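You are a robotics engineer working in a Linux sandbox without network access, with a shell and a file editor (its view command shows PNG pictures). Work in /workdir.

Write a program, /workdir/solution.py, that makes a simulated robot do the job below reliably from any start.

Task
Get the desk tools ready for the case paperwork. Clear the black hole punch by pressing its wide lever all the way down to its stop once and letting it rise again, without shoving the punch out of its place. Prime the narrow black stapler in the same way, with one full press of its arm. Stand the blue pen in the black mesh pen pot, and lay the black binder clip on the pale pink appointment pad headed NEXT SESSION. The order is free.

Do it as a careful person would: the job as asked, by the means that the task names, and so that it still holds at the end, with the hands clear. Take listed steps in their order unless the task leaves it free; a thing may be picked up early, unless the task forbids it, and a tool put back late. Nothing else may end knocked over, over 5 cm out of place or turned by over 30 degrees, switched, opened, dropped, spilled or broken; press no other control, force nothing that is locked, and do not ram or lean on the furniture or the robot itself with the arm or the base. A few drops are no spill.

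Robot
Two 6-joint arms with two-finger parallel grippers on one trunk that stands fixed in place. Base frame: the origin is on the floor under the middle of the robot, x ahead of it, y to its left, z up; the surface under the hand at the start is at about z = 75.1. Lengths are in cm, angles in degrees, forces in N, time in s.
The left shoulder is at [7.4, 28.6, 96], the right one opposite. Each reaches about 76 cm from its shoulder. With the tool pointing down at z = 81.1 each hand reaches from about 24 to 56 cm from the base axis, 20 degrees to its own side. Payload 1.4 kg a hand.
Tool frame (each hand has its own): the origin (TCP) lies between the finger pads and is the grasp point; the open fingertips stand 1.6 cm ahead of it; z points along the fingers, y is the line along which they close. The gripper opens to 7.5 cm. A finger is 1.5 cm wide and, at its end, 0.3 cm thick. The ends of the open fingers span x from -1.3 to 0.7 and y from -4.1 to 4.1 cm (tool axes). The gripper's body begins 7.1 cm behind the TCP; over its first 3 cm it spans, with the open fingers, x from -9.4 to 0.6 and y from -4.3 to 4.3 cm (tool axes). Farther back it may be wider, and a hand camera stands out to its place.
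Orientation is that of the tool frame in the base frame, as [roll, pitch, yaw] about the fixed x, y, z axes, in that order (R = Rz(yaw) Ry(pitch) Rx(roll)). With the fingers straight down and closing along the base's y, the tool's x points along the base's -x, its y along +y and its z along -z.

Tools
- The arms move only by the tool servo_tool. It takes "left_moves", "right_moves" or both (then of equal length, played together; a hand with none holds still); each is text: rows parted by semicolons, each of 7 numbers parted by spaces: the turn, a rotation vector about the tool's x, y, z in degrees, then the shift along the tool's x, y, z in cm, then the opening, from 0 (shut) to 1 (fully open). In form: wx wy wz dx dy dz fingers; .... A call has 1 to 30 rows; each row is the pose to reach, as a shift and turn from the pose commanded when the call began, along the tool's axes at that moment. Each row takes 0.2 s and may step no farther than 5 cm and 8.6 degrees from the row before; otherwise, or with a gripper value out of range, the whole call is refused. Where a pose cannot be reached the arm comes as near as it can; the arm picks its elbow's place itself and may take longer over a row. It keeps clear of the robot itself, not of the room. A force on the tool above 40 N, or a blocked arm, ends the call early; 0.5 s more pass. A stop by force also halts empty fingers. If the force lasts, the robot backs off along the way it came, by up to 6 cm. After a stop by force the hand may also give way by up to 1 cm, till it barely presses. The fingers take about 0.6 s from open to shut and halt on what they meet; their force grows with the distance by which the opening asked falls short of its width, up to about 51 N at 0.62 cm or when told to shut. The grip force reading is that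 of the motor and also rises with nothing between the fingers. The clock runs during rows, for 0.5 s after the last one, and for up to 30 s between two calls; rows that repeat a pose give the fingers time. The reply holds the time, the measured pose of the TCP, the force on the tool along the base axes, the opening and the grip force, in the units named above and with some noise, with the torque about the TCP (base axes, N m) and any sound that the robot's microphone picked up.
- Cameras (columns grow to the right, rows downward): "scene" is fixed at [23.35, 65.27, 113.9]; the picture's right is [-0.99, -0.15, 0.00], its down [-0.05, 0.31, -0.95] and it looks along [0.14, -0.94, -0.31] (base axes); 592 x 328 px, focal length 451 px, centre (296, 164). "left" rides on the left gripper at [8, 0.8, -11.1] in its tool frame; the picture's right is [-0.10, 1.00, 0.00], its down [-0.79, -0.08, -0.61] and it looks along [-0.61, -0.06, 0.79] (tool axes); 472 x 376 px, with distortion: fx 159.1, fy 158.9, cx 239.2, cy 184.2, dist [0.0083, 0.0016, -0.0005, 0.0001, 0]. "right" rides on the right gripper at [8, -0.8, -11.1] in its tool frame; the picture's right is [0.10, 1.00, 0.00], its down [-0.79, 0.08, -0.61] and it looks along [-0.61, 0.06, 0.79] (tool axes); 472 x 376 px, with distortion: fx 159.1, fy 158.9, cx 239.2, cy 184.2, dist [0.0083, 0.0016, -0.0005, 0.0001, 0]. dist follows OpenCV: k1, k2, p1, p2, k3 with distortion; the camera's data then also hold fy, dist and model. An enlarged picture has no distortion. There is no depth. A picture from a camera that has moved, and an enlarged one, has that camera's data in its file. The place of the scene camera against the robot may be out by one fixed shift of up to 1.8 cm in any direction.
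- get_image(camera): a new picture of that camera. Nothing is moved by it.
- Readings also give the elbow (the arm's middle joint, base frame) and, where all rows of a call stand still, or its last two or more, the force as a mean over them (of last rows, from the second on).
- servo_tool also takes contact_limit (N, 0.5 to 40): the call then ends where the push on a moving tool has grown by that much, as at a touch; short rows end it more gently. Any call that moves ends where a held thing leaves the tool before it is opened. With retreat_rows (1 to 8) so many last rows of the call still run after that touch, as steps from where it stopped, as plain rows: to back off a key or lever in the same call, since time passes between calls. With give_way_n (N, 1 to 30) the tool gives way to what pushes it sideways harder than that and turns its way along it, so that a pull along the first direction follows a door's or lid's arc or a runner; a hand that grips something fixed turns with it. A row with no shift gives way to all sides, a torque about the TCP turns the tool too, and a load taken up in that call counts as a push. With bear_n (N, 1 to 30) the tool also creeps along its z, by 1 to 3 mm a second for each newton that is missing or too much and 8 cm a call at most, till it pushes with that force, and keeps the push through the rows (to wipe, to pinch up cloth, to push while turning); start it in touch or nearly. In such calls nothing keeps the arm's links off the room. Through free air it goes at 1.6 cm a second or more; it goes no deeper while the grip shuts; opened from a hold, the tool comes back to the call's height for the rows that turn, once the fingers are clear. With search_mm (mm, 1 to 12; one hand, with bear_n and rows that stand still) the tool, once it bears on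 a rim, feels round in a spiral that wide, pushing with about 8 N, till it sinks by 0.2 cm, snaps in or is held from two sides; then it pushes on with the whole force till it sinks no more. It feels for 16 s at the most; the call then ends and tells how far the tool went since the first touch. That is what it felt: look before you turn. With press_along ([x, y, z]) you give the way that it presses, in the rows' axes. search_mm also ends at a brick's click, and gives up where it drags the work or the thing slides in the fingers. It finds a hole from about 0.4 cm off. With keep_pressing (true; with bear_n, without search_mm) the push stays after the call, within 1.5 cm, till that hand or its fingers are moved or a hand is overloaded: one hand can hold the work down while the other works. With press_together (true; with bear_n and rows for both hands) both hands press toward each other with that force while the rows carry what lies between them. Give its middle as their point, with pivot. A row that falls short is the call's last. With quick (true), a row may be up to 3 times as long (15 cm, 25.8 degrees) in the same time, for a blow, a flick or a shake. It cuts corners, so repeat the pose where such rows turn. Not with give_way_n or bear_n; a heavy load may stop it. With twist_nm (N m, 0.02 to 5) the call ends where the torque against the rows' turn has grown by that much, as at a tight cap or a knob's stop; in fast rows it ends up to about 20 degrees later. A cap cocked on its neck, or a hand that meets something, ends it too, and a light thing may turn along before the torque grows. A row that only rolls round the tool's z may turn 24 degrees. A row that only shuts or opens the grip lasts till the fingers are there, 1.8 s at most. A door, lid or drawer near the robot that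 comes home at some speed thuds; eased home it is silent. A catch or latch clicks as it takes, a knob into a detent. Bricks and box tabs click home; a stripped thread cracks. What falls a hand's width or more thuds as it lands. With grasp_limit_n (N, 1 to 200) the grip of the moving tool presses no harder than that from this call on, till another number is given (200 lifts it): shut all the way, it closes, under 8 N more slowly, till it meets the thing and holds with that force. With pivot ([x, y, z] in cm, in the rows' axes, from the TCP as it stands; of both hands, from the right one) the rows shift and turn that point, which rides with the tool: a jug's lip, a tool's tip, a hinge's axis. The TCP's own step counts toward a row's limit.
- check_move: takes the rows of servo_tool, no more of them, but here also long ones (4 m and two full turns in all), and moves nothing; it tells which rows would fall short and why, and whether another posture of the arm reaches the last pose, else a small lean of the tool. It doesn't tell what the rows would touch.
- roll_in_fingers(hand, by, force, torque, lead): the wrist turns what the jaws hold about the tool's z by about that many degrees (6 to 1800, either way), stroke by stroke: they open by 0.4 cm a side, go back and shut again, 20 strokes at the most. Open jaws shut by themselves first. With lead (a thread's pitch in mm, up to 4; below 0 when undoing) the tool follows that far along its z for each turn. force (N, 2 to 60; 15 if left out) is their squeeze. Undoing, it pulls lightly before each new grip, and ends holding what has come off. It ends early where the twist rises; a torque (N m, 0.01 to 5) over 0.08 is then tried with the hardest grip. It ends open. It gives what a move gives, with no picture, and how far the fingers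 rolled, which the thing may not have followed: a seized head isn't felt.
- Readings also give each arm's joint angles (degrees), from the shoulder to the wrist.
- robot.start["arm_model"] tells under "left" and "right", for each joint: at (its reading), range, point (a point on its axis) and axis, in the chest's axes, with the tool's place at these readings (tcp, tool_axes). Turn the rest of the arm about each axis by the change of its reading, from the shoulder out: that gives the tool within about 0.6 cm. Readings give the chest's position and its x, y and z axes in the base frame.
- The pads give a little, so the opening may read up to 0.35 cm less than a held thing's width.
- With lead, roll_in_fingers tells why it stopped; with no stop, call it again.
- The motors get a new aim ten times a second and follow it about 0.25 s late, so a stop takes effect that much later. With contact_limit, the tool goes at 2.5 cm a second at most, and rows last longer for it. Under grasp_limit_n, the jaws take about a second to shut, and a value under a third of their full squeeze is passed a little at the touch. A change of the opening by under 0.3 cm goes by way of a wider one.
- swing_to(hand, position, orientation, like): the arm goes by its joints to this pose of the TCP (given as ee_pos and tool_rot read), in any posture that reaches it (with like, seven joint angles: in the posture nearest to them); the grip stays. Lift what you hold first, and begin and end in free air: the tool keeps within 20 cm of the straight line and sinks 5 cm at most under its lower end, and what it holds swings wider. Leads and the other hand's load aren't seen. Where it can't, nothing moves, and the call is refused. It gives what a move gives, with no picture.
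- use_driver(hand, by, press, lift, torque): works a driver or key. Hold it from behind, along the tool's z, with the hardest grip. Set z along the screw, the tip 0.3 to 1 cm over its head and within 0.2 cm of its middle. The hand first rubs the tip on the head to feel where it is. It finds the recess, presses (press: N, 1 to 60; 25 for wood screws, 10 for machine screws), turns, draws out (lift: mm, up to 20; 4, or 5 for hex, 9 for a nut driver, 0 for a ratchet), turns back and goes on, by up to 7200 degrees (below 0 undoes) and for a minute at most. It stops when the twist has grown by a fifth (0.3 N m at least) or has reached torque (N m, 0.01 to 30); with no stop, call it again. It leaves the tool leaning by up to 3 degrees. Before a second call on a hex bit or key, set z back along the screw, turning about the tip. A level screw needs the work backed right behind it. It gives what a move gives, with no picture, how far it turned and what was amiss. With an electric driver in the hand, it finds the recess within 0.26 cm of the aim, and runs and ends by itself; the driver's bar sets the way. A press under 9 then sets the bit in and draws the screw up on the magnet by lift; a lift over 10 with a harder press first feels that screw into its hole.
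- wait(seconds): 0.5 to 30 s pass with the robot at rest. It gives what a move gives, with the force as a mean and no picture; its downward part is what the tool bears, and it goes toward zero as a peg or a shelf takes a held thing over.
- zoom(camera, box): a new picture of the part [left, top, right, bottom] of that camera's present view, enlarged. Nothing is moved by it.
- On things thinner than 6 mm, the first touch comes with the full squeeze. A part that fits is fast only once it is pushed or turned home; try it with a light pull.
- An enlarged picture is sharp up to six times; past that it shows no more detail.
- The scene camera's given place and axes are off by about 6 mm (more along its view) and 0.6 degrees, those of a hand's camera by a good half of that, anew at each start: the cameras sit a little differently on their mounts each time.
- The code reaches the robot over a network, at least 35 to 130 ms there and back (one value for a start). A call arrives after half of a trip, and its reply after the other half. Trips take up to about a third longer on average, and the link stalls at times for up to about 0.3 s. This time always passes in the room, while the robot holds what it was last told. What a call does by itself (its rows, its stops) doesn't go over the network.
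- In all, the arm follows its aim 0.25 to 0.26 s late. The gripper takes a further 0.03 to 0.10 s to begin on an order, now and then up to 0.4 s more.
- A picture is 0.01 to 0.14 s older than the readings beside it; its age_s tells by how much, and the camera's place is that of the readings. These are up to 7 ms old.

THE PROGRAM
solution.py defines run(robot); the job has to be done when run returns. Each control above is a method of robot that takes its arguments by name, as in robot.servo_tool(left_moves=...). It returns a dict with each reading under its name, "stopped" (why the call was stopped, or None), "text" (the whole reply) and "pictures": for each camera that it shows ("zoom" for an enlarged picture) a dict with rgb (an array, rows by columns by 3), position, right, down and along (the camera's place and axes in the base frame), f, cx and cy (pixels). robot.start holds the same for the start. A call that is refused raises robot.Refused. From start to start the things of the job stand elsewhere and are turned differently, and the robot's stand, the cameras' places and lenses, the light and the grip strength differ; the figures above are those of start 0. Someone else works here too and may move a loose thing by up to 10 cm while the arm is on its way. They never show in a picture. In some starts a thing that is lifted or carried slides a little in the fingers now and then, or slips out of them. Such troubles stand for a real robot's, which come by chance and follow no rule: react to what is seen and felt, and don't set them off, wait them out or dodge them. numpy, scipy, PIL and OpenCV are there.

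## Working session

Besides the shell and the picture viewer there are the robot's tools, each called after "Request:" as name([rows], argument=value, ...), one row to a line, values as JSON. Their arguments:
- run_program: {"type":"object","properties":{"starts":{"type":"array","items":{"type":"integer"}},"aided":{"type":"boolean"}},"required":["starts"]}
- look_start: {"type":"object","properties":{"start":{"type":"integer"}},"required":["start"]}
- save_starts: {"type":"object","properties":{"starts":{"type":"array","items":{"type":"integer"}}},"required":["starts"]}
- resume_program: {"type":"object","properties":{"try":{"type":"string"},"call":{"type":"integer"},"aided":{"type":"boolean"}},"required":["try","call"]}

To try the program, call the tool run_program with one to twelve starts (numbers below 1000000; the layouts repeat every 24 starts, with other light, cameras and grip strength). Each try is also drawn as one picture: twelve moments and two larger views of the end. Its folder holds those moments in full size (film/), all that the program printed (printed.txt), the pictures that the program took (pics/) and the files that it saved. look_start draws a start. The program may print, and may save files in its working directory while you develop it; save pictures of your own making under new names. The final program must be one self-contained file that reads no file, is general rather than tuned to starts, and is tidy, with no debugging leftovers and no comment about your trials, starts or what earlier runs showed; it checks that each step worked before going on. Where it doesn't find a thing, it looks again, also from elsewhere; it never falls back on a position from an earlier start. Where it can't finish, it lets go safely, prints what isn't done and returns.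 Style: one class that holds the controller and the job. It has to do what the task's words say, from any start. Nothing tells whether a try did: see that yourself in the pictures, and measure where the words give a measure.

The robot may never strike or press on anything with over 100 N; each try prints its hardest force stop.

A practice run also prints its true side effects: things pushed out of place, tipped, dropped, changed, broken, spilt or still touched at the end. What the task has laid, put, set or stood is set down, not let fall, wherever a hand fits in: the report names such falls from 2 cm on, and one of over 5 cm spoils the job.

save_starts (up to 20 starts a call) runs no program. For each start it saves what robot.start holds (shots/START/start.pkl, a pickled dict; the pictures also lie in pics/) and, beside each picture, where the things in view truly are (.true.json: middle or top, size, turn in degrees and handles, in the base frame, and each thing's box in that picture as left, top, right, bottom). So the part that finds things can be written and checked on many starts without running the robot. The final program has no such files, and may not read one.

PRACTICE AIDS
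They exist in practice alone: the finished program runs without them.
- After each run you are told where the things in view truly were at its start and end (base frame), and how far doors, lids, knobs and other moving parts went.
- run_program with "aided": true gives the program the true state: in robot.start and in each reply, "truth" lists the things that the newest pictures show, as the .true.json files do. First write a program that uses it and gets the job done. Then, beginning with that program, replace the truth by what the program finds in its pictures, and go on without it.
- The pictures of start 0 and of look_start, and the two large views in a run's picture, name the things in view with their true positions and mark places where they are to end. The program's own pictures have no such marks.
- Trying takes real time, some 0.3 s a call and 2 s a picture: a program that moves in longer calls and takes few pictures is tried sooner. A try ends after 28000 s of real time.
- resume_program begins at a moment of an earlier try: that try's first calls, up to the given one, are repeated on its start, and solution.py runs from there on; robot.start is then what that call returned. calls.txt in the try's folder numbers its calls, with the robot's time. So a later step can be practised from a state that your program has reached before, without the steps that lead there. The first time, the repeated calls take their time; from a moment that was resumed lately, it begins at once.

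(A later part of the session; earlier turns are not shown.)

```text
truly, at the end (base frame, cm): hole punch lever middle [47.0, -1.7, 80.9], turned to -0.0 degrees (shut 0.0, open 16.0); stapler arm middle [34.1, -11.2, 79.2], turned to -0.0 degrees (shut 0.0, open 9.0); pen middle [64.7, 10.1, 82.1], turned -19.0 degrees; pen pot top [62.8, 10.6, 75.5], turned 141.0 degrees; binder clip middle [62.0, -11.3, 76.8], turned 108.0 degrees; appointment pad middle [62.5, -11.0, 75.5], turned 120.0 degrees; yellow tapping pad middle [25.5, -42.4, 79.4], slid to -0.0 (shut 0.0, open 0.6); green tapping pad middle [30.4, -37.5, 79.4], slid to -0.0 (shut 0.0, open 0.6); counter pointer middle [33.5, -43.9, 78.9], turned to 0.0 degrees (shut 0.0, open 243.0); red tapping pad middle [20.5, -47.4, 79.4], slid to -0.0 (shut 0.0, open 0.6); zero button middle [26.5, -51.0, 79.3], slid to -0.0 (shut 0.0, open 0.6); tap counter middle [28.3, -45.3, 76.9], turned -135.0 degrees; dial middle [13.8, -55.5, 79.9], turned to 0.0 degrees (shut 0.0, open 355.0); kitchen timer middle [13.8, -55.5, 76.8], turned -135.0 degrees; metronome catch middle [43.7, -57.0, 77.9], slid to 2.8 (shut 0.0, open 2.8); index card middle [29.0, -61.5, 75.2], turned -133.0 degrees
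truly, parts that move: hole punch lever turns from 0 (shut) to 16 (open) degrees: -0 at the start, -0 to 16 on the way, -0 at the end; stapler arm turns from 0 (shut) to 9 (open) degrees: -0 at the start, -0 to 9 on the way, -0 at the end; green tapping pad slides from 0 (shut) to 6 (open) mm: -0 at the start, -0 to -0 on the way, -0 at the end; yellow tapping pad slides from 0 (shut) to 6 (open) mm: -0 at the start, -0 to -0 on the way, -0 at the end; counter pointer turns from 0 (shut) to 243 (open) degrees: 0 at the start, 0 to 0 on the way, 0 at the end; red tapping pad slides from 0 (shut) to 6 (open) mm: -0 at the start, -0 to -0 on the way, -0 at the end; top desk drawer slides from 0 (shut) to 400 (open) mm: 0 at the start, 0 to 0 on the way, 0 at the end; zero button slides from 0 (shut) to 6 (open) mm: -0 at the start, -0 to -0 on the way, -0 at the end

start 416: the program ran to its end; ended at 223 s after 141 calls; force stops 0; side effects: none; picture: runs/026_start416/film.png
truly, at the start (base frame, cm): hole punch lever middle [39.6, -2.1, 80.9], turned to -0.0 degrees (shut 0.0, open 16.0); stapler arm middle [26.6, -11.6, 79.2], turned to -0.0 degrees (shut 0.0, open 9.0); pen middle [33.9, 14.4, 75.6], turned 86.0 degrees; pen pot top [51.7, 7.8, 75.5], turned -132.0 degrees; binder clip middle [27.2, 0.1, 75.9], turned -73.0 degrees; appointment pad middle [50.1, -14.4, 75.5], turned -147.0 degrees; stapler middle [26.7, -11.5, 76.7], turned -135.0 degrees; green tapping pad middle [30.4, -30.4, 79.4], slid to -0.0 (shut 0.0, open 0.6); pen pot middle [51.7, 7.8, 80.0], turned -132.0 degrees; hole punch middle [40.3, -2.8, 77.0], turned -135.0 degrees; yellow tapping pad middle [25.5, -35.4, 79.4], slid to -0.0 (shut 0.0, open 0.6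); counter pointer middle [33.5, -36.8, 78.9], turned to 0.0 degrees (shut 0.0, open 243.0); tap counter middle [28.3, -38.2, 76.9], turned -135.0 degrees; red tapping pad middle [20.5, -40.3, 79.4], slid to -0.0 (shut 0.0, open 0.6); zero button middle [26.5, -43.9, 79.3], slid to -0.0 (shut 0.0, open 0.6); ink pad middle [58.1, -25.8, 75.7], turned -135.0 degrees
truly, at the end (base frame, cm): hole punch lever middle [39.6, -2.1, 80.9], turned to -0.0 degrees (shut 0.0, open 16.0); stapler arm middle [26.6, -11.5, 79.2], turned to -0.0 degrees (shut 0.0, open 9.0); pen middle [53.3, 6.6, 82.0], turned -36.0 degrees; pen pot top [51.7, 7.8, 75.5], turned -132.0 degrees; binder clip middle [50.0, -14.2, 76.8], turned -72.0 degrees; appointment pad middle [50.1, -14.4, 75.5], turned -147.0 degrees; yellow tapping pad middle [25.5, -35.4, 79.4], slid to -0.0 (shut 0.0, open 0.6); zero button middle [26.5, -43.9, 79.3], slid to -0.0 (shut 0.0, open 0.6); red tapping pad middle [20.5, -40.3, 79.4], slid to -0.0 (shut 0.0, open 0.6); counter pointer middle [33.5, -36.8, 78.9], turned to 0.0 degrees (shut 0.0, open 243.0); tap counter middle [28.3, -38.2, 76.9], turned -135.0 degrees; green tapping pad middle [30.4, -30.4, 79.4], slid to -0.0 (shut 0.0, open 0.6); dial middle [13.8, -48.4, 79.9], turned to 0.0 degrees (shut 0.0, open 355.0); metronome weight middle [46.1, -50.3, 89.8], slid to -0.0 (shut -3.0, open 2.8); kitchen timer middle [13.8, -48.4, 76.8], turned -135.0 degrees; index card middle [29.0, -54.4, 75.2], turned -133.0 degrees
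truly, parts that move: hole punch lever turns from 0 (shut) to 16 (open) degrees: -0 at the start, -0 to 16 on the way, -0 at the end; stapler arm turns from 0 (shut) to 9 (open) degrees: -0 at the start, -0 to 9 on the way, -0 at the end; green tapping pad slides from 0 (shut) to 6 (open) mm: -0 at the start, -0 to -0 on the way, -0 at the end; yellow tapping pad slides from 0 (shut) to 6 (open) mm: -0 at the start, -0 to -0 on the way, -0 at the end; counter pointer turns from 0 (shut) to 243 (open) degrees: 0 at the start, 0 to 0 on the way, 0 at the end; red tapping pad slides from 0 (shut) to 6 (open) mm: -0 at the start, -0 to -0 on the way, -0 at the end; zero button slides from 0 (shut) to 6 (open) mm: -0 at the start, -0 to -0 on the way, -0 at the end; top desk drawer slides from 0 (shut) to 400 (open) mm: 0 at the start, 0 to 0 on the way, 0 at the end

start 417: the program ran to its end; ended at 287 s after 160 calls; force stops 0; side effects: none; picture: runs/026_start417/film.png
truly, at the start (base frame, cm): hole punch lever middle [46.6, -2.1, 80.9], turned to -0.0 degrees (shut 0.0, open 16.0); stapler arm middle [33.7, -11.5, 79.2], turned to -0.0 degrees (shut 0.0, open 9.0); pen middle [62.9, 20.9, 75.6], turned -150.0 degrees; pen pot top [49.9, 14.3, 75.5], turned -18.0 degrees; binder clip middle [36.1, 6.0, 75.9], turned -178.0 degrees; appointment pad middle [64.1, -7.0, 75.5], turned -32.0 degrees; stapler middle [33.8, -11.4, 76.7], turned -135.0 degrees; pen pot middle [49.9, 14.3, 80.0], turned -18.0 degrees; hole punch middle [47.4, -2.8, 77.0], turned -135.0 degrees; green tapping pad middle [30.4, -37.5, 79.4], slid to -0.0 (shut 0.0, open 0.6); yellow tapping pad middle [25.5, -42.4, 79.4], slid to -0.0 (shut 0.0, open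 0.6); counter pointer middle [33.5, -43.9, 78.9], turned to 0.0 degrees (shut 0.0, open 243.0); tap counter middle [28.3, -45.2, 76.9], turned -135.0 degrees; ink pad middle [65.2, -25.8, 75.7], turned -135.0 degrees
truly, at the end (base frame, cm): hole punch lever middle [46.7, -2.1, 80.9], turned to -0.0 degrees (shut 0.0, open 16.0); stapler arm middle [33.7, -11.5, 79.2], turned to -0.0 degrees (shut 0.0, open 9.0); pen middle [50.3, 14.1, 81.4], turned 152.0 degrees; pen pot top [49.9, 14.3, 75.5], turned -18.0 degrees; binder clip middle [63.3, -7.8, 76.8], turned 114.0 degrees; appointment pad middle [64.1, -7.0, 75.5], turned -32.0 degrees; yellow tapping pad middle [25.5, -42.4, 79.4], slid to -0.0 (shut 0.0, open 0.6); green tapping pad middle [30.4, -37.5, 79.4], slid to -0.0 (shut 0.0, open 0.6); counter pointer middle [33.5, -43.9, 78.9], turned to 0.0 degrees (shut 0.0, open 243.0); red tapping pad middle [20.5, -47.4, 79.4], slid to -0.0 (shut 0.0, open 0.6); zero button middle [26.5, -51.0, 79.3], slid to -0.0 (shut 0.0, open 0.6); tap counter middle [28.3, -45.2, 76.9], turned -135.0 degrees; metronome weight middle [46.1, -57.4, 89.8], slid to -0.0 (shut -3.0, open 2.8); dial middle [13.8, -55.5, 79.9], turned to 0.0 degrees (shut 0.0, open 355.0); kitchen timer middle [13.8, -55.5, 76.8], turned -135.0 degrees; metronome catch middle [43.7, -57.0, 77.9], slid to 2.8 (shut 0.0, open 2.8)
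truly, parts that move: hole punch lever turns from 0 (shut) to 16 (open) degrees: -0 at the start, -0 to 16 on the way, -0 at the end; stapler arm turns from 0 (shut) to 9 (open) degrees: -0 at the start, -0 to 9 on the way, -0 at the end; green tapping pad slides from 0 (shut) to 6 (open) mm: -0 at the start, -0 to -0 on the way, -0 at the end; yellow tapping pad slides from 0 (shut) to 6 (open) mm: -0 at the start, -0 to -0 on the way, -0 at the end; counter pointer turns from 0 (shut) to 243 (open) degrees: 0 at the start, 0 to 0 on the way, 0 at the end; top desk drawer slides from 0 (shut) to 400 (open) mm: 0 at the start, 0 to 0 on the way, 0 at the end; red tapping pad slides from 0 (shut) to 6 (open) mm: -0 at the start, -0 to -0 on the way, -0 at the end; metronome catch slides from 0 (shut) to 28 (open) mm: 28 at the start, 28 to 28 on the way, 28 at the end

start 418: the program ran to its end; ended at 239 s after 148 calls; force stops 0; side effects: none; picture: runs/026_start418/film.png
truly, at the start (base frame, cm): hole punch lever middle [38.8, -9.9, 80.9], turned to -0.0 degrees (shut 0.0, open 16.0); stapler arm middle [25.9, -19.4, 79.2], turned to -0.0 degrees (shut 0.0, open 9.0); pen middle [30.3, -2.0, 75.6], turned -135.0 degrees; pen pot top [53.2, 2.1, 75.5], turned -111.0 degrees; binder clip middle [31.0, -7.0, 75.9], turned -40.0 degrees; appointment pad middle [42.6, -29.6, 75.5], turned -27.0 degrees; stapler middle [26.0, -19.3, 76.7], turned -135.0 degrees; green tapping pad middle [30.4, -37.5, 79.4], slid to -0.0 (shut 0.0, open 0.6); hole punch middle [39.5, -10.7, 77.0], turned -135.0 degrees; yellow tapping pad middle [25.5, -42.4, 79.4], slid to -0.0 (shut 0.0, open 0.6); counter pointer middle [33.5, -43.9, 78.9],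 turned to 0.0 degrees (shut 0.0, open 243.0); tap counter middle [28.3, -45.3, 76.9], turned -135.0 degrees; pen pot middle [53.2, 2.1, 80.0], turned -111.0 degrees; red tapping pad middle [20.5, -47.4, 79.4], slid to -0.0 (shut 0.0, open 0.6); ink pad middle [57.3, -33.7, 75.7], turned -135.0 degrees; zero button middle [26.5, -51.0, 79.3], slid to -0.0 (shut 0.0, open 0.6)
truly, at the end (base frame, cm): hole punch lever middle [38.8, -9.9, 80.9], turned to -0.0 degrees (shut 0.0, open 16.0); stapler arm middle [25.9, -19.4, 79.2], turned to -0.0 degrees (shut 0.0, open 9.0); pen middle [54.0, 2.1, 81.3], turned 153.0 degrees; pen pot top [53.3, 2.0, 75.5], turned -111.0 degrees; binder clip middle [42.9, -30.0, 76.8], turned -91.0 degrees; appointment pad middle [42.6, -29.6, 75.5], turned -27.0 degrees; yellow tapping pad middle [25.5, -42.4, 79.4], slid to -0.0 (shut 0.0, open 0.6); green tapping pad middle [30.4, -37.5, 79.4], slid to -0.0 (shut 0.0, open 0.6); counter pointer middle [33.5, -43.9, 78.9], turned to 0.0 degrees (shut 0.0, open 243.0); red tapping pad middle [20.5, -47.4, 79.4], slid to -0.0 (shut 0.0, open 0.6); zero button middle [26.5, -51.0, 79.3], slid to -0.0 (shut 0.0, open 0.6); tap counter middle [28.3, -45.3, 76.9], turned -135.0 degrees; metronome weight middle [46.1, -57.4, 89.8], slid to -0.0 (shut -3.0, open 2.8); dial middle [13.8, -55.5, 79.9], turned to 0.0 degrees (shut 0.0, open 355.0); kitchen timer middle [13.8, -55.5, 76.8], turned -135.0 degrees; stapler middle [26.0, -19.3, 76.7], turned -135.0 degrees
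truly, parts that move: hole punch lever turns from 0 (shut) to 16 (open) degrees: -0 at the start, -0 to 16 on the way, -0 at the end; stapler arm turns from 0 (shut) to 9 (open) degrees: -0 at the start, -0 to 9 on the way, -0 at the end; green tapping pad slides from 0 (shut) to 6 (open) mm: -0 at the start, -0 to -0 on the way, -0 at the end; yellow tapping pad slides from 0 (shut) to 6 (open) mm: -0 at the start, -0 to -0 on the way, -0 at the end; counter pointer turns from 0 (shut) to 243 (open) degrees: 0 at the start, 0 to 0 on the way, 0 at the end; red tapping pad slides from 0 (shut) to 6 (open) mm: -0 at the start, -0 to -0 on the way, -0 at the end; zero button slides from 0 (shut) to 6 (open) mm: -0 at the start, -0 to -0 on the way, -0 at the end; ink pad lid turns from 0 (shut) to 180 (open) degrees: 180 at the start, 180 to 180 on the way, 180 at the end

start 419: the program ran to its end; ended at 238 s after 138 calls; force stops 0; side effects: none; picture: runs/026_start419/film.png
truly, at the start (base frame, cm): hole punch lever middle [40.7, -4.3, 80.9], turned to -0.0 degrees (shut 0.0, open 16.0); stapler arm middle [27.8, -13.8, 79.2], turned to -0.0 degrees (shut 0.0, open 9.0); pen middle [51.0, 23.6, 75.6], turned 0.0 degrees; pen pot top [60.1, 5.8, 75.5], turned -161.0 degrees; binder clip middle [33.2, 7.6, 75.9], turned 104.0 degrees; appointment pad middle [62.2, -10.5, 75.5], turned -125.0 degrees; stapler middle [27.9, -13.7, 76.7], turned -135.0 degrees; hole punch middle [41.4, -5.1, 77.0], turned -135.0 degrees; green tapping pad middle [30.4, -37.5, 79.4], slid to -0.0 (shut 0.0, open 0.6); yellow tapping pad middle [25.5, -42.4, 79.4], slid to -0.0 (shut 0.0, open 0.6); counter pointer middle [33.5, -43.9, 78.9], turned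 to 0.0 degrees (shut 0.0, open 243.0); tap counter middle [28.3, -45.2, 76.9], turned -135.0 degrees; ink pad middle [59.2, -28.1, 75.7], turned -135.0 degrees; pen pot middle [60.1, 5.8, 80.0], turned -161.0 degrees
truly, at the end (base frame, cm): hole punch lever middle [40.7, -4.3, 80.9], turned to -0.0 degrees (shut 0.0, open 16.0); stapler arm middle [27.8, -13.8, 79.2], turned to -0.0 degrees (shut 0.0, open 9.0); pen middle [60.4, 5.1, 81.4], turned -32.0 degrees; pen pot top [60.1, 5.8, 75.5], turned -161.0 degrees; binder clip middle [61.1, -11.0, 76.8], turned 110.0 degrees; appointment pad middle [62.2, -10.5, 75.5], turned -125.0 degrees; yellow tapping pad middle [25.5, -42.4, 79.4], slid to -0.0 (shut 0.0, open 0.6); green tapping pad middle [30.4, -37.5, 79.4], slid to -0.0 (shut 0.0, open 0.6); counter pointer middle [33.5, -43.9, 78.9], turned to 0.0 degrees (shut 0.0, open 243.0); red tapping pad middle [20.5, -47.4, 79.4], slid to -0.0 (shut 0.0, open 0.6); zero button middle [26.5, -51.0, 79.3], slid to -0.0 (shut 0.0, open 0.6); tap counter middle [28.3, -45.2, 76.9], turned -135.0 degrees; dial middle [13.8, -55.5, 79.9], turned to 0.0 degrees (shut 0.0, open 355.0); kitchen timer middle [13.8, -55.5, 76.8], turned -135.0 degrees; index card middle [29.0, -61.5, 75.2], turned -133.0 degrees; metronome rod middle [46.2, -57.5, 78.6], turned to -0.0 degrees (shut -34.0, open 34.0)
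truly, parts that move: hole punch lever turns from 0 (shut) to 16 (open) degrees: -0 at the start, -0 to 16 on the way, -0 at the end; stapler arm turns from 0 (shut) to 9 (open) degrees: -0 at the start, -0 to 9 on the way, -0 at the end; green tapping pad slides from 0 (shut) to 6 (open) mm: -0 at the start, -0 to -0 on the way, -0 at the end; yellow tapping pad slides from 0 (shut) to 6 (open) mm: -0 at the start, -0 to -0 on the way, -0 at the end; counter pointer turns from 0 (shut) to 243 (open) degrees: 0 at the start, 0 to 0 on the way, 0 at the end; top desk drawer slides from 0 (shut) to 400 (open) mm: 0 at the start, 0 to 0 on the way, 0 at the end; red tapping pad slides from 0 (shut) to 6 (open) mm: -0 at the start, -0 to -0 on the way, -0 at the end; zero button slides from 0 (shut) to 6 (open) mm: -0 at the start, -0 to -0 on the way, -0 at the end

start 420: the program ran to its end; ended at 265 s after 155 calls; force stops 0; side effects: none; picture: runs/026_start420/film.png
truly, at the start (base frame, cm): hole punch lever middle [39.0, -2.7, 80.9], turned to -0.0 degrees (shut 0.0, open 16.0); stapler arm middle [26.1, -12.1, 79.2], turned to -0.0 degrees (shut 0.0, open 9.0); pen middle [47.7, 11.0, 75.6], turned 169.0 degrees; pen pot top [63.6, 13.5, 75.5], turned 137.0 degrees; binder clip middle [32.7, 5.8, 75.9], turned 44.0 degrees; appointment pad middle [54.4, -11.6, 75.5], turned 146.0 degrees; stapler middle [26.2, -12.0, 76.7], turned -135.0 degrees; hole punch middle [39.7, -3.4, 77.0], turned -135.0 degrees; green tapping pad middle [30.4, -37.5, 79.4], slid to -0.0 (shut 0.0, open 0.6); yellow tapping pad middle [25.5, -42.4, 79.4], slid to -0.0 (shut 0.0, open 0.6); counter pointer middle [33.5, -43.9, 78.9], turned to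 0.0 degrees (shut 0.0, open 243.0); ink pad middle [57.5, -26.4, 75.7], turned -135.0 degrees; pen pot middle [63.6, 13.5, 80.0], turned 137.0 degrees; tap counter middle [28.3, -45.2, 76.9], turned -135.0 degrees; ink pad lid middle [62.7, -31.6, 75.3], turned to 180.0 degrees (shut 0.0, open 180.0)
truly, at the end (base frame, cm): hole punch lever middle [39.0, -2.6, 80.9], turned to -0.0 degrees (shut 0.0, open 16.0); stapler arm middle [26.1, -12.1, 79.2], turned to -0.0 degrees (shut 0.0, open 9.0); pen middle [64.0, 13.3, 81.3], turned 164.0 degrees; pen pot top [63.6, 13.5, 75.5], turned 137.0 degrees; binder clip middle [55.0, -11.3, 76.8], turned -69.0 degrees; appointment pad middle [54.4, -11.6, 75.5], turned 146.0 degrees; yellow tapping pad middle [25.5, -42.4, 79.4], slid to -0.0 (shut 0.0, open 0.6); green tapping pad middle [30.4, -37.5, 79.4], slid to -0.0 (shut 0.0, open 0.6); counter pointer middle [33.5, -43.9, 78.9], turned to 0.0 degrees (shut 0.0, open 243.0); red tapping pad middle [20.5, -47.4, 79.4], slid to -0.0 (shut 0.0, open 0.6); zero button middle [26.5, -51.0, 79.3], slid to -0.0 (shut 0.0, open 0.6); tap counter middle [28.3, -45.2, 76.9], turned -135.0 degrees; metronome weight middle [46.1, -57.4, 89.8], slid to -0.0 (shut -3.0, open 2.8); dial middle [13.8, -55.5, 79.9], turned to 0.0 degrees (shut 0.0, open 355.0); kitchen timer middle [13.8, -55.5, 76.8], turned -135.0 degrees; metronome catch middle [43.7, -57.0, 77.9], slid to 2.8 (shut 0.0, open 2.8)
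truly, parts that move: hole punch lever turns from 0 (shut) to 16 (open) degrees: -0 at the start, -0 to 16 on the way, -0 at the end; stapler arm turns from 0 (shut) to 9 (open) degrees: -0 at the start, -0 to 9 on the way, -0 at the end; green tapping pad slides from 0 (shut) to 6 (open) mm: -0 at the start, -0 to -0 on the way, -0 at the end; yellow tapping pad slides from 0 (shut) to 6 (open) mm: -0 at the start, -0 to -0 on the way, -0 at the end; counter pointer turns from 0 (shut) to 243 (open) degrees: 0 at the start, 0 to 0 on the way, 0 at the end; ink pad lid turns from 0 (shut) to 180 (open) degrees: 180 at the start, 180 to 180 on the way, 180 at the end; top desk drawer slides from 0 (shut) to 400 (open) mm: 0 at the start, 0 to 0 on the way, 0 at the end; red tapping pad slides from 0 (shut) to 6 (open) mm: -0 at the start, -0 to -0 on the way, -0 at the end

start 421: the program ran to its end; ended at 305 s after 162 calls; force stops 0; side effects: none; picture: runs/026_start421/film.png
truly, at the start (base frame, cm): hole punch lever middle [47.5, -8.3, 80.9], turned to -0.0 degrees (shut 0.0, open 16.0); stapler arm middle [34.5, -17.8, 79.2], turned to -0.0 degrees (shut 0.0, open 9.0); pen middle [60.0, 19.2, 75.6], turned 64.0 degrees; pen pot top [66.4, 10.3, 75.5], turned 59.0 degrees; binder clip middle [44.3, 10.3, 75.9], turned -122.0 degrees; appointment pad middle [71.5, -15.1, 75.5], turned 84.0 degrees; stapler middle [34.6, -17.7, 76.7], turned -135.0 degrees; hole punch middle [48.2, -9.1, 77.0], turned -135.0 degrees; green tapping pad middle [37.5, -37.5, 79.4], slid to -0.0 (shut 0.0, open 0.6); yellow tapping pad middle [32.5, -42.4, 79.4], slid to -0.0 (shut 0.0, open 0.6); counter pointer middle [40.6, -43.9, 78.9],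 turned to 0.0 degrees (shut 0.0, open 243.0); tap counter middle [35.4, -45.3, 76.9], turned -135.0 degrees; red tapping pad middle [27.6, -47.4, 79.4], slid to -0.0 (shut 0.0, open 0.6); pen pot middle [66.4, 10.3, 80.0], turned 59.0 degrees; zero button middle [33.6, -51.0, 79.3], slid to -0.0 (shut 0.0, open 0.6)
truly, at the end (base frame, cm): hole punch lever middle [47.5, -8.3, 80.9], turned to -0.0 degrees (shut 0.0, open 16.0); stapler arm middle [34.6, -17.8, 79.2], turned to -0.0 degrees (shut 0.0, open 9.0); pen middle [67.1, 10.9, 81.3], turned 167.0 degrees; pen pot top [66.4, 10.3, 75.5], turned 59.0 degrees; binder clip middle [71.1, -15.7, 76.8], turned -78.0 degrees; appointment pad middle [71.5, -15.1, 75.5], turned 84.0 degrees; yellow tapping pad middle [32.5, -42.4, 79.4], slid to -0.0 (shut 0.0, open 0.6); red tapping pad middle [27.6, -47.4, 79.4], slid to -0.0 (shut 0.0, open 0.6); green tapping pad middle [37.5, -37.5, 79.4], slid to -0.0 (shut 0.0, open 0.6); zero button middle [33.6, -51.0, 79.3], slid to -0.0 (shut 0.0, open 0.6); tap counter middle [35.4, -45.3, 76.9], turned -135.0 degrees; counter pointer middle [40.6, -43.9, 78.9], turned to 0.0 degrees (shut 0.0, open 243.0); dial middle [20.9, -55.5, 79.9], turned to 0.0 degrees (shut 0.0, open 355.0); kitchen timer middle [20.9, -55.5, 76.8], turned -135.0 degrees; tall glass middle [14.8, -62.9, 83.0], turned -135.0 degrees; stapler middle [34.7, -17.7, 76.7], turned -135.0 degrees
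truly, parts that move: hole punch lever turns from 0 (shut) to 16 (open) degrees: -0 at the start, -0 to 16 on the way, -0 at the end; stapler arm turns from 0 (shut) to 9 (open) degrees: -0 at the start, -0 to 9 on the way, -0 at the end; green tapping pad slides from 0 (shut) to 6 (open) mm: -0 at the start, -0 to -0 on the way, -0 at the end; yellow tapping pad slides from 0 (shut) to 6 (open) mm: -0 at the start, -0 to -0 on the way, -0 at the end; counter pointer turns from 0 (shut) to 243 (open) degrees: 0 at the start, 0 to 0 on the way, 0 at the end; red tapping pad slides from 0 (shut) to 6 (open) mm: -0 at the start, -0 to -0 on the way, -0 at the end; zero button slides from 0 (shut) to 6 (open) mm: -0 at the start, -0 to -0 on the way, -0 at the end; metronome weight slides from -30 (shut) to 28 (open) mm: -0 at the start, -0 to -0 on the way, -0 at the end

start 422: the program ran to its end; ended at 227 s after 138 calls; force stops 0; side effects: none; picture: runs/026_start422/film.png
truly, at the start (base frame, cm): hole punch lever middle [39.3, -9.4, 80.9], turned to -0.0 degrees (shut 0.0, open 16.0); stapler arm middle [26.4, -18.9, 79.2], turned to -0.0 degrees (shut 0.0, open 9.0); pen middle [33.9, 5.7, 75.6], turned -29.0 degrees; pen pot top [50.1, 9.4, 75.5], turned 177.0 degrees; binder clip middle [29.1, -5.6, 75.9], turned -160.0 degrees; appointment pad middle [59.1, -14.0, 75.5], turned 39.0 degrees; stapler middle [26.4, -18.8, 76.7], turned -135.0 degrees; hole punch middle [40.0, -10.2, 77.0], turned -135.0 degrees; pen pot middle [50.1, 9.4, 80.0], turned 177.0 degrees; green tapping pad middle [30.4, -37.5, 79.4], slid to -0.0 (shut 0.0, open 0.6); yellow tapping pad middle [25.5, -42.4, 79.4], slid to -0.0 (shut 0.0, open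 0.6); counter pointer middle [33.5, -43.9, 78.9], turned to 0.0 degrees (shut 0.0, open 243.0); tap counter middle [28.3, -45.2, 76.9], turned -135.0 degrees; red tapping pad middle [20.5, -47.4, 79.4], slid to -0.0 (shut 0.0, open 0.6); ink pad middle [57.8, -33.2, 75.7], turned -135.0 degrees; zero button middle [26.5, -51.0, 79.3], slid to -0.0 (shut 0.0, open 0.6)
truly, at the end (base frame, cm): hole punch lever middle [39.3, -9.4, 80.9], turned to -0.0 degrees (shut 0.0, open 16.0); stapler arm middle [26.4, -18.9, 79.2], turned to -0.0 degrees (shut 0.0, open 9.0); pen middle [50.3, 9.9, 81.3], turned -123.0 degrees; pen pot top [50.1, 9.4, 75.5], turned 177.0 degrees; binder clip middle [58.7, -14.7, 76.8], turned 107.0 degrees; appointment pad middle [59.1, -14.0, 75.5], turned 39.0 degrees; yellow tapping pad middle [25.5, -42.4, 79.4], slid to -0.0 (shut 0.0, open 0.6); green tapping pad middle [30.4, -37.5, 79.4], slid to -0.0 (shut 0.0, open 0.6); counter pointer middle [33.5, -43.9, 78.9], turned to 0.0 degrees (shut 0.0, open 243.0); red tapping pad middle [20.5, -47.4, 79.4], slid to -0.0 (shut 0.0, open 0.6); zero button middle [26.5, -51.0, 79.3], slid to -0.0 (shut 0.0, open 0.6); tap counter middle [28.3, -45.2, 76.9], turned -135.0 degrees; metronome weight middle [46.1, -57.4, 89.8], slid to -0.0 (shut -3.0, open 2.8); dial middle [13.8, -55.5, 79.9], turned to 0.0 degrees (shut 0.0, open 355.0); kitchen timer middle [13.8, -55.5, 76.8], turned -135.0 degrees; metronome catch middle [43.7, -57.0, 77.9], slid to 2.8 (shut 0.0, open 2.8)
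truly, parts that move: hole punch lever turns from 0 (shut) to 16 (open) degrees: -0 at the start, -0 to 16 on the way, -0 at the end; stapler arm turns from 0 (shut) to 9 (open) degrees: -0 at the start, -0 to 9 on the way, -0 at the end; green tapping pad slides from 0 (shut) to 6 (open) mm: -0 at the start, -0 to -0 on the way, -0 at the end; yellow tapping pad slides from 0 (shut) to 6 (open) mm: -0 at the start, -0 to -0 on the way, -0 at the end; counter pointer turns from 0 (shut) to 243 (open) degrees: 0 at the start, 0 to 0 on the way, 0 at the end; red tapping pad slides from 0 (shut) to 6 (open) mm: -0 at the start, -0 to -0 on the way, -0 at the end; zero button slides from 0 (shut) to 6 (open) mm: -0 at the start, -0 to -0 on the way, -0 at the end; ink pad lid turns from 0 (shut) to 180 (open) degrees: 180 at the start, 180 to 180 on the way, 180 at the end

start 423: the program ran to its end; ended at 305 s after 172 calls; force stops 0; side effects: none; picture: runs/026_start423/film.png
truly, at the start (base frame, cm): hole punch lever middle [49.7, 0.9, 80.9], turned to -0.0 degrees (shut 0.0, open 16.0); stapler arm middle [36.7, -8.5, 79.2], turned to -0.0 degrees (shut 0.0, open 9.0); pen middle [61.9, 28.5, 75.6], turned 61.0 degrees; pen pot top [67.3, 8.5, 75.5], turned -73.0 degrees; binder clip middle [46.6, 14.5, 75.9], turned 58.0 degrees; appointment pad middle [64.5, -9.9, 75.5], turned -160.0 degrees; stapler middle [36.8, -8.4, 76.7], turned -135.0 degrees; green tapping pad middle [33.9, -33.9, 79.4], slid to -0.0 (shut 0.0, open 0.6); hole punch middle [50.4, 0.2, 77.0], turned -135.0 degrees; yellow tapping pad middle [29.0, -38.9, 79.4], slid to -0.0 (shut 0.0, open 0.6); counter pointer middle [37.0, -40.3, 78.9], turned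 to 0.0 degrees (shut 0.0, open 243.0); tap counter middle [31.8, -41.7, 76.9], turned -135.0 degrees; red tapping pad middle [24.0, -43.8, 79.4], slid to -0.0 (shut 0.0, open 0.6); zero button middle [30.1, -47.4, 79.3], slid to -0.0 (shut 0.0, open 0.6); ink pad middle [68.2, -22.8, 75.7], turned -135.0 degrees; pen pot middle [67.3, 8.5, 80.0], turned -73.0 degrees
truly, at the end (base frame, cm): hole punch lever middle [49.7, 0.9, 80.9], turned to -0.0 degrees (shut 0.0, open 16.0); stapler arm middle [36.8, -8.5, 79.2], turned to -0.0 degrees (shut 0.0, open 9.0); pen middle [67.9, 8.5, 81.3], turned 168.0 degrees; pen pot top [67.3, 8.5, 75.5], turned -73.0 degrees; binder clip middle [63.7, -10.0, 76.8], turned 111.0 degrees; appointment pad middle [64.5, -9.9, 75.5], turned -161.0 degrees; yellow tapping pad middle [29.0, -38.9, 79.4], slid to -0.0 (shut 0.0, open 0.6); red tapping pad middle [24.0, -43.8, 79.4], slid to -0.0 (shut 0.0, open 0.6); zero button middle [30.1, -47.4, 79.3], slid to -0.0 (shut 0.0, open 0.6); green tapping pad middle [33.9, -33.9, 79.4], slid to -0.0 (shut 0.0, open 0.6); counter pointer middle [37.0, -40.3, 78.9], turned to 0.0 degrees (shut 0.0, open 243.0); tap counter middle [31.8, -41.7, 76.9], turned -135.0 degrees; dial middle [17.3, -52.0, 79.9], turned to 0.0 degrees (shut 0.0, open 355.0); kitchen timer middle [17.3, -52.0, 76.8], turned -135.0 degrees; metronome weight middle [49.6, -53.9, 89.8], slid to -0.0 (shut -3.0, open 2.8); index card middle [32.5, -58.0, 75.2], turned -133.0 degrees
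truly, parts that move: hole punch lever turns from 0 (shut) to 16 (open) degrees: -0 at the start, -0 to 16 on the way, -0 at the end; stapler arm turns from 0 (shut) to 9 (open) degrees: -0 at the start, -0 to 9 on the way, -0 at the end; green tapping pad slides from 0 (shut) to 6 (open) mm: -0 at the start, -0 to -0 on the way, -0 at the end; yellow tapping pad slides from 0 (shut) to 6 (open) mm: -0 at the start, -0 to -0 on the way, -0 at the end; counter pointer turns from 0 (shut) to 243 (open) degrees: 0 at the start, 0 to 0 on the way, 0 at the end; red tapping pad slides from 0 (shut) to 6 (open) mm: -0 at the start, -0 to -0 on the way, -0 at the end; zero button slides from 0 (shut) to 6 (open) mm: -0 at the start, -0 to -0 on the way, -0 at the end; metronome weight slides from -30 (shut) to 28 (open) mm: -0 at the start, -0 to -0 on the way, -0 at the end
```

```bash
cd /workdir; for d in runs/025_start4* runs/026_start4*; do echo "== $d: $(wc -l < $d/calls.txt) calls; printed: $(cat $d/printed.txt 2>/dev/null | tr '\n' '|' | cut -c1-300)"; done; ls runs/026_start423; head -5 runs/026_start423/calls.txt | cut -c1-250; grep -il -E "slip|left the|leaves|thud|dropped" runs/02[56]_start4*/calls.txt
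```

```text
== runs/025_start400: 164 calls; printed: 
== runs/025_start401: 128 calls; printed: 
== runs/025_start402: 150 calls; printed: 
== runs/025_start403: 139 calls; printed: 
== runs/025_start404: 143 calls; printed: 
== runs/025_start405: 145 calls; printed: 
== runs/025_start406: 137 calls; printed: 
== runs/025_start407: 161 calls; printed: 
== runs/025_start408: 135 calls; printed: 
== runs/025_start409: 134 calls; printed: 
== runs/025_start410: 144 calls; printed: 
== runs/025_start411: 143 calls; printed: 
== runs/026_start412: 154 calls; printed: 
== runs/026_start413: 142 calls; printed: 
== runs/026_start414: 143 calls; printed: 
== runs/026_start415: 141 calls; printed: 
== runs/026_start416: 141 calls; printed: 
== runs/026_start417: 160 calls; printed: 
== runs/026_start418: 148 calls; printed: 
== runs/026_start419: 138 calls; printed: 
== runs/026_start420: 155 calls; printed: 
== runs/026_start421: 162 calls; printed: 
== runs/026_start422: 138 calls; printed: 
== runs/026_start423: 172 calls; printed: 
calls.txt
film
film.png
pics
printed.txt
solution.py
1 0.1 s zoom
2 0.2 s get_image
3 1.8 s zoom
4 3.2 s zoom
5 3.5 s zoom
```

View /workdir/runs/026_start423/film.png

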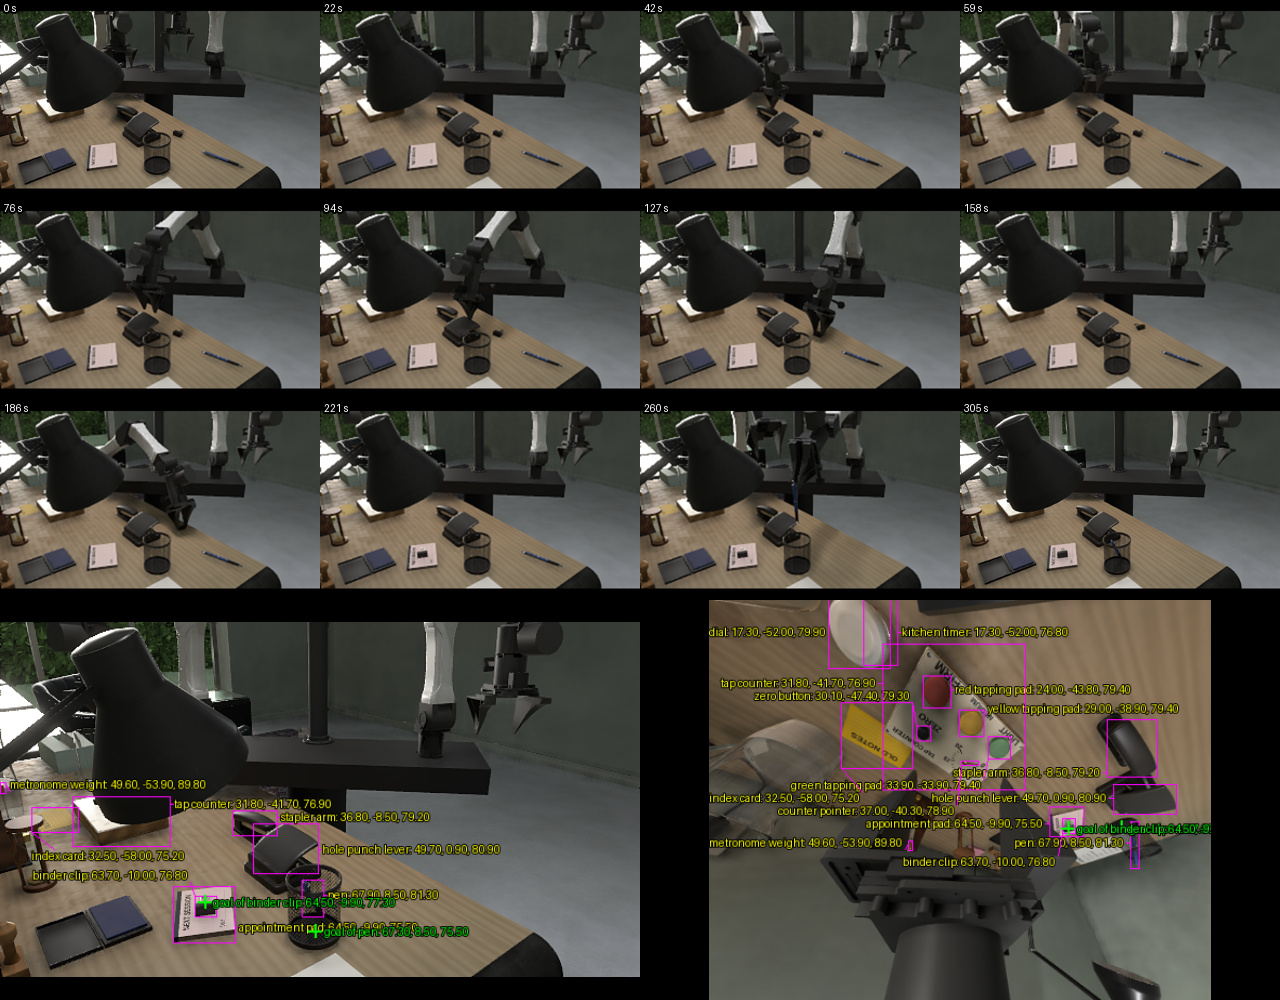

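```bash
cd /workdir; grep -n -E "print\(|raise Trouble|except Trouble" solution.py | cut -c1-170; echo; sed -n '/def run(self)/,/^def run/p' solution.py | head -90; ls runs/026_start423/film; python3 - <<'E'
from PIL import Image, ImageDraw
import glob
ds=sorted(glob.glob('runs/025_start4*')+glob.glob('runs/026_start4*'))
W,H=320,220
im=Image.new('RGB',(W*4,H*6))
for i,d in enumerate(ds):
    fs=sorted(f for f in glob.glob(d+'/film/*.png'))
    f=Image.open(d+'/film.png').crop((960,410,1280,590))
    t=Image.open(fs[-1]) if False else f
    im.paste(t.resize((W,180)),((i%4)*W,(i//4)*H+20))
    ImageDraw.Draw(im).text(((i%4)*W+4,(i//4)*H+4),d[-3:],fill='white')
im.save('view/ends_400_423.png')
E
```

```text
1377:            print(f"The {name} has shifted.")
1552:                print(f"Trouble: {trouble}.")
1586:                print(f"Not done: {JOBS[name]}.")

00_0s.png
01_22s.png
02_42s.png
03_59s.png
04_76s.png
05_94s.png
06_127s.png
07_158s.png
08_186s.png
09_221s.png
10_260s.png
11_305s.png
```

View /workdir/view/ends_400_423.png

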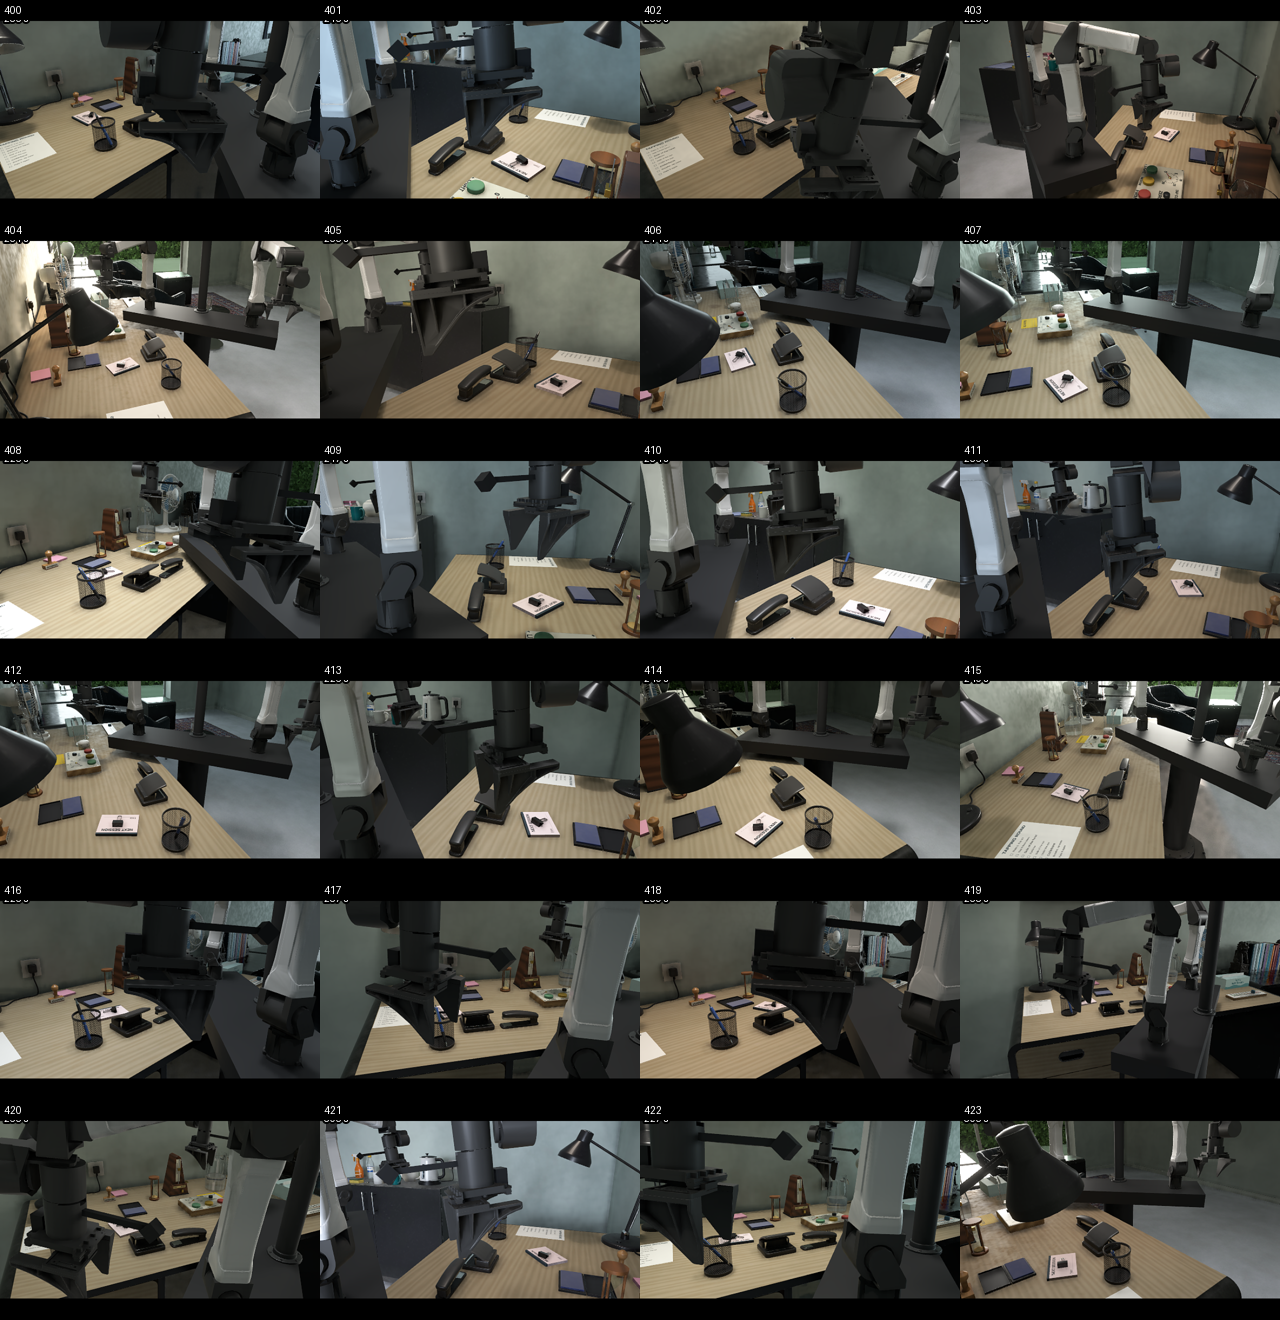

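```bash
cd /workdir; grep -n "raise " solution.py | cut -c1-160; sed -n 1395,1590p solution.py
```

```text
940:                raise RuntimeError(f"the {hand} hand is held up ({self.reading['stopped'] or 'short of its aim'})")
964:                raise RuntimeError(f"the {hand} hand rests on something")
983:            raise RuntimeError(f"the {hand} hand met something on its way down")
1032:        raise RuntimeError(f"no clear way for the {hand} arm")
1110:            raise RuntimeError(f"the {name} is nowhere to be seen")
1209:            raise RuntimeError(f"no hand can get at the {name}")
1319:            raise RuntimeError(f"no hand can take the {name} to the {HOME[name]}")
1344:        raise RuntimeError(f"the {name} is not found where it should be")
1375:            raise RuntimeError(f"the lever of the {name} was not felt to reach its stop")
1385:            raise RuntimeError(f"the {name} is not in the {hand} hand")
1434:            raise RuntimeError(f"held like this, the {name} cannot get to the {HOME[name]}")
1465:                raise RuntimeError("the pen is not to be seen in the fingers")
1471:            raise RuntimeError("the pen does not come to hang over the pot")
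1479:            raise RuntimeError("the pot is no longer around the pen")
        self.settle(hand, self.above(hand, goal, 2.0))
        self.lower(hand, raised(goal, -hold.further), hold.further + 0.9)
        if lean > 0.1:
            self.shift(hand, (0, 0, lean * (hold.width - hold.opening)), 3)
        self.set_opening(hand, 0, grasp_limit_n=GRIP_FORCE)
        self.check_hold(hand, name)
        thing.taken_at = self.tool(hand)
        miss = (goal - thing.taken_at)[:2, 3] @ thing.taken_at[:2, :3]
        self.put(name, thing.taken_at @ pose(miss * (1, 0, 1)) @ thing.planned_grip, hand, np.zeros(6))
        self.rise(hand)
        self.check_hold(hand, name)
        if name == "pen":
            self.look_at_held_pen(hand)

    def lay_down(self, hand, goal, level):
        """Set the load of a hand down on a surface, let go and come up."""
        name = self.held(hand)
        self.settle(hand, self.above(hand, goal, 2.0), 0.3)
        self.check_hold(hand, name)
        self.lower(hand, goal, 1.5)
        self.let_go(hand, name)
        self.put(name, flattened(self.frame(name), level))
        self.rise(hand)

    def set_aside(self, hand, handy):
        """Lay the load of a hand on the bare desk: if asked, where it is handy for its goal, and
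        for want of other room back where it was taken."""
        name = self.held(hand)
        goals = (self.plan_aside(name, hand, self.grip(name), known)[1] for known in [{}] * handy + [None])
        self.aim = goal = next((goal for goal in goals if goal is not None), self.things[name].taken_at)
        self.use(hand)
        self.travel(hand, self.above(hand, goal, HOVER))
        self.lay_down(hand, goal, DESK)

    def release_pose(self, name):
        hand = self.things[name].hand
        goal = self.plan_release(name, hand, self.grip(name))[1]
        if goal is None:
            self.things[name].direct = False
            raise RuntimeError(f"held like this, the {name} cannot get to the {HOME[name]}")
        return hand, goal, None

    def lay_clip(self):
        hand, goal = self.approach("pad", lambda: self.release_pose("clip"), (HOVER,))
        self.lay_down(hand, goal, DESK + PAD_HEIGHT)

    def watch(self, hand, target):
        """Bring a hand's camera to see a point from the side; tells whether it could."""
        goals = (self.viewpoint(hand, target, swerve, slant, distance)
                 for swerve, slant, distance in product((0, -20, 20), (60, 50), (45, 40, 50)))
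        goal = next((goal for goal in goals if goal is not None), None)
        if goal is not None and gap_between(self.tool(hand), goal)[0] > 3:
            self.travel(hand, goal, FULL_GAP)
        return goal is not None

    def stand_pen(self):
        """Hang the pen over the pot, watched from two sides, lower it to the floor and let go."""
        hand, goal, _ = self.release_pose("pen")
        above = POT_HEIGHT + 3
        for _ in range(5):
            if gap_between(self.tool(hand), raised(goal, above))[0] > 3:
                self.use(hand)
                self.travel(hand, raised(goal, above))
            self.settle(hand, raised(goal, above), 0.4)
            middle = self.frame("pot")[:3, 3] + (0, 0, POT_HEIGHT)
            watchers = [OTHER[hand]] * self.watch(OTHER[hand], middle) + ["scene"]
            self.check_hold(hand, "pen")
            steady = self.stays_put("pot", *watchers)
            if steady and not self.look_at_held_pen(hand, *watchers):
                self.things["pen"].direct = False
                raise RuntimeError("the pen is not to be seen in the fingers")
            goal = self.release_pose("pen")[1]
            shift, angle = gap_between(self.tool(hand), raised(goal, above))
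            if steady and shift < 2 and angle < 12:
                break
        else:
            raise RuntimeError("the pen does not come to hang over the pot")
        pot, self.aim = self.frame("pot"), goal
        self.settle(hand, raised(goal, above - 1.5), 0.3)
        self.settle(hand, raised(goal, 2.0), 0.3)
        self.check_hold(hand, "pen")
        self.look(watchers[0], ["pot"])
        if gap_between(pot, self.frame("pot"))[0] > 2:
            self.rise(hand, above)
            raise RuntimeError("the pot is no longer around the pen")
        self.lower(hand, goal, 2.2)
        self.let_go(hand, "pen")
        self.put("pen", self.frame("pen"))
        self.glide(hand, raised(self.tool(hand) @ pose((0, 0, -4.5)), 5))

    def clip_is_home(self):
        """Whether the clip is seen to lie on the pad."""
        if self.things["clip"].hand or self.margin_on_pad([self.frame("clip")[:3, 3]]) < -1:
            return False
        for hand in self.visit(self.frame("pad")[:3, 3]):
            if self.look_closely(hand, "pad") and self.look_closely(hand, "clip"):
                return self.margin_on_pad(apply(self.frame("clip"), SHAPES["clip"][0][1][0])) > 0
        self.find("pad")
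        self.find("clip")
        return False

    def pen_is_home(self):
        """Whether two pictures from different sides agree on a pen that stands in the pot."""
        if self.things["pen"].hand or self.things["pen"].lying:
            return False
        votes = []
        for camera in chain(islice(self.visit(self.frame("pot")[:3, 3], (-30, 30, 0)), 4), ["scene"]):
            if self.look_closely(camera, "pot"):
                view = self.snap(camera, self.bounds("pot", 3, 5))
                votes.append(self.barrel_votes(view, self.frame("pot") @ PENS_IN_POT))
                if len(votes) > 1 and np.sort(votes, axis=0)[-2].max() > 1.2:
                    return True
        self.find("pot")
        self.find("pen")
        return False

    def deliver(self, name):
        """One move of a loose thing, to its goal or to a handier place; tells if it is at its goal."""
        self.know(HOME[name], name)
        if self.clip_is_home() if name == "clip" else self.pen_is_home():
            return True
        thing = self.things[name]
        if not thing.hand:
            self.pick(name)
        if not thing.direct:
            self.set_aside(thing.hand, True)
        elif name == "clip":
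            self.lay_clip()
        else:
            self.stand_pen()
        return False

    def recover(self):
        """After a trouble: note what has failed or left the fingers, and bring the hands up."""
        if self.aim is not None:
            self.failed.append(self.aim)
            self.aim = None
        for hand in SIDE:
            name = self.held(hand)
            if name and not self.has_hold(hand, name):
                self.forget(name)
            if not self.held(hand) and self.opening[hand] == 0:
                self.set_opening(hand, self.gap(hand) + 2.5)
            if self.tool(hand)[2, 3] < DESK + POT_HEIGHT + 5:
                self.rise(hand)

    def persist(self, step, *arguments, tries):
        """Repeat a step until it tells that it is done."""
        troubled = False
        for _ in range(tries):
            try:
                if troubled:
                    troubled = False
                    self.recover()
                if step(*arguments):
                    return True
            except (RuntimeError, ValueError, cv2.error, self.robot.Refused) as trouble:
                print(f"Trouble: {trouble}.")
                troubled = True
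        return False

    def get_bearings(self):
        self.survey("left")
        self.park("left")
        self.survey("right")
        return True

    def clear_hands(self):
        for hand in SIDE:
            if self.held(hand):
                self.set_aside(hand, False)
        for hand in SIDE:
            self.park(hand)
        return True

    def bring_home(self, name):
        """Get a loose thing to its goal. If that keeps failing, put it down and begin afresh."""
        for _ in range(2):
            if self.persist(self.deliver, name, tries=7):
                return True
            self.persist(self.clear_hands, tries=3)
        return False

    def work(self):
        self.persist(self.get_bearings, tries=2)
        done = {name: self.persist(self.press, name, tries=3) or name in self.pressed for name in LEVERS}
        for name in ("clip", "pen", "clip"):
            done[name] = done.get(name, True) and self.bring_home(name)
        self.persist(self.clear_hands, tries=3)
        for name in done:
            if not done[name]:
                print(f"Not done: {JOBS[name]}.")


def run(robot):
    DeskJob(robot).work()
```

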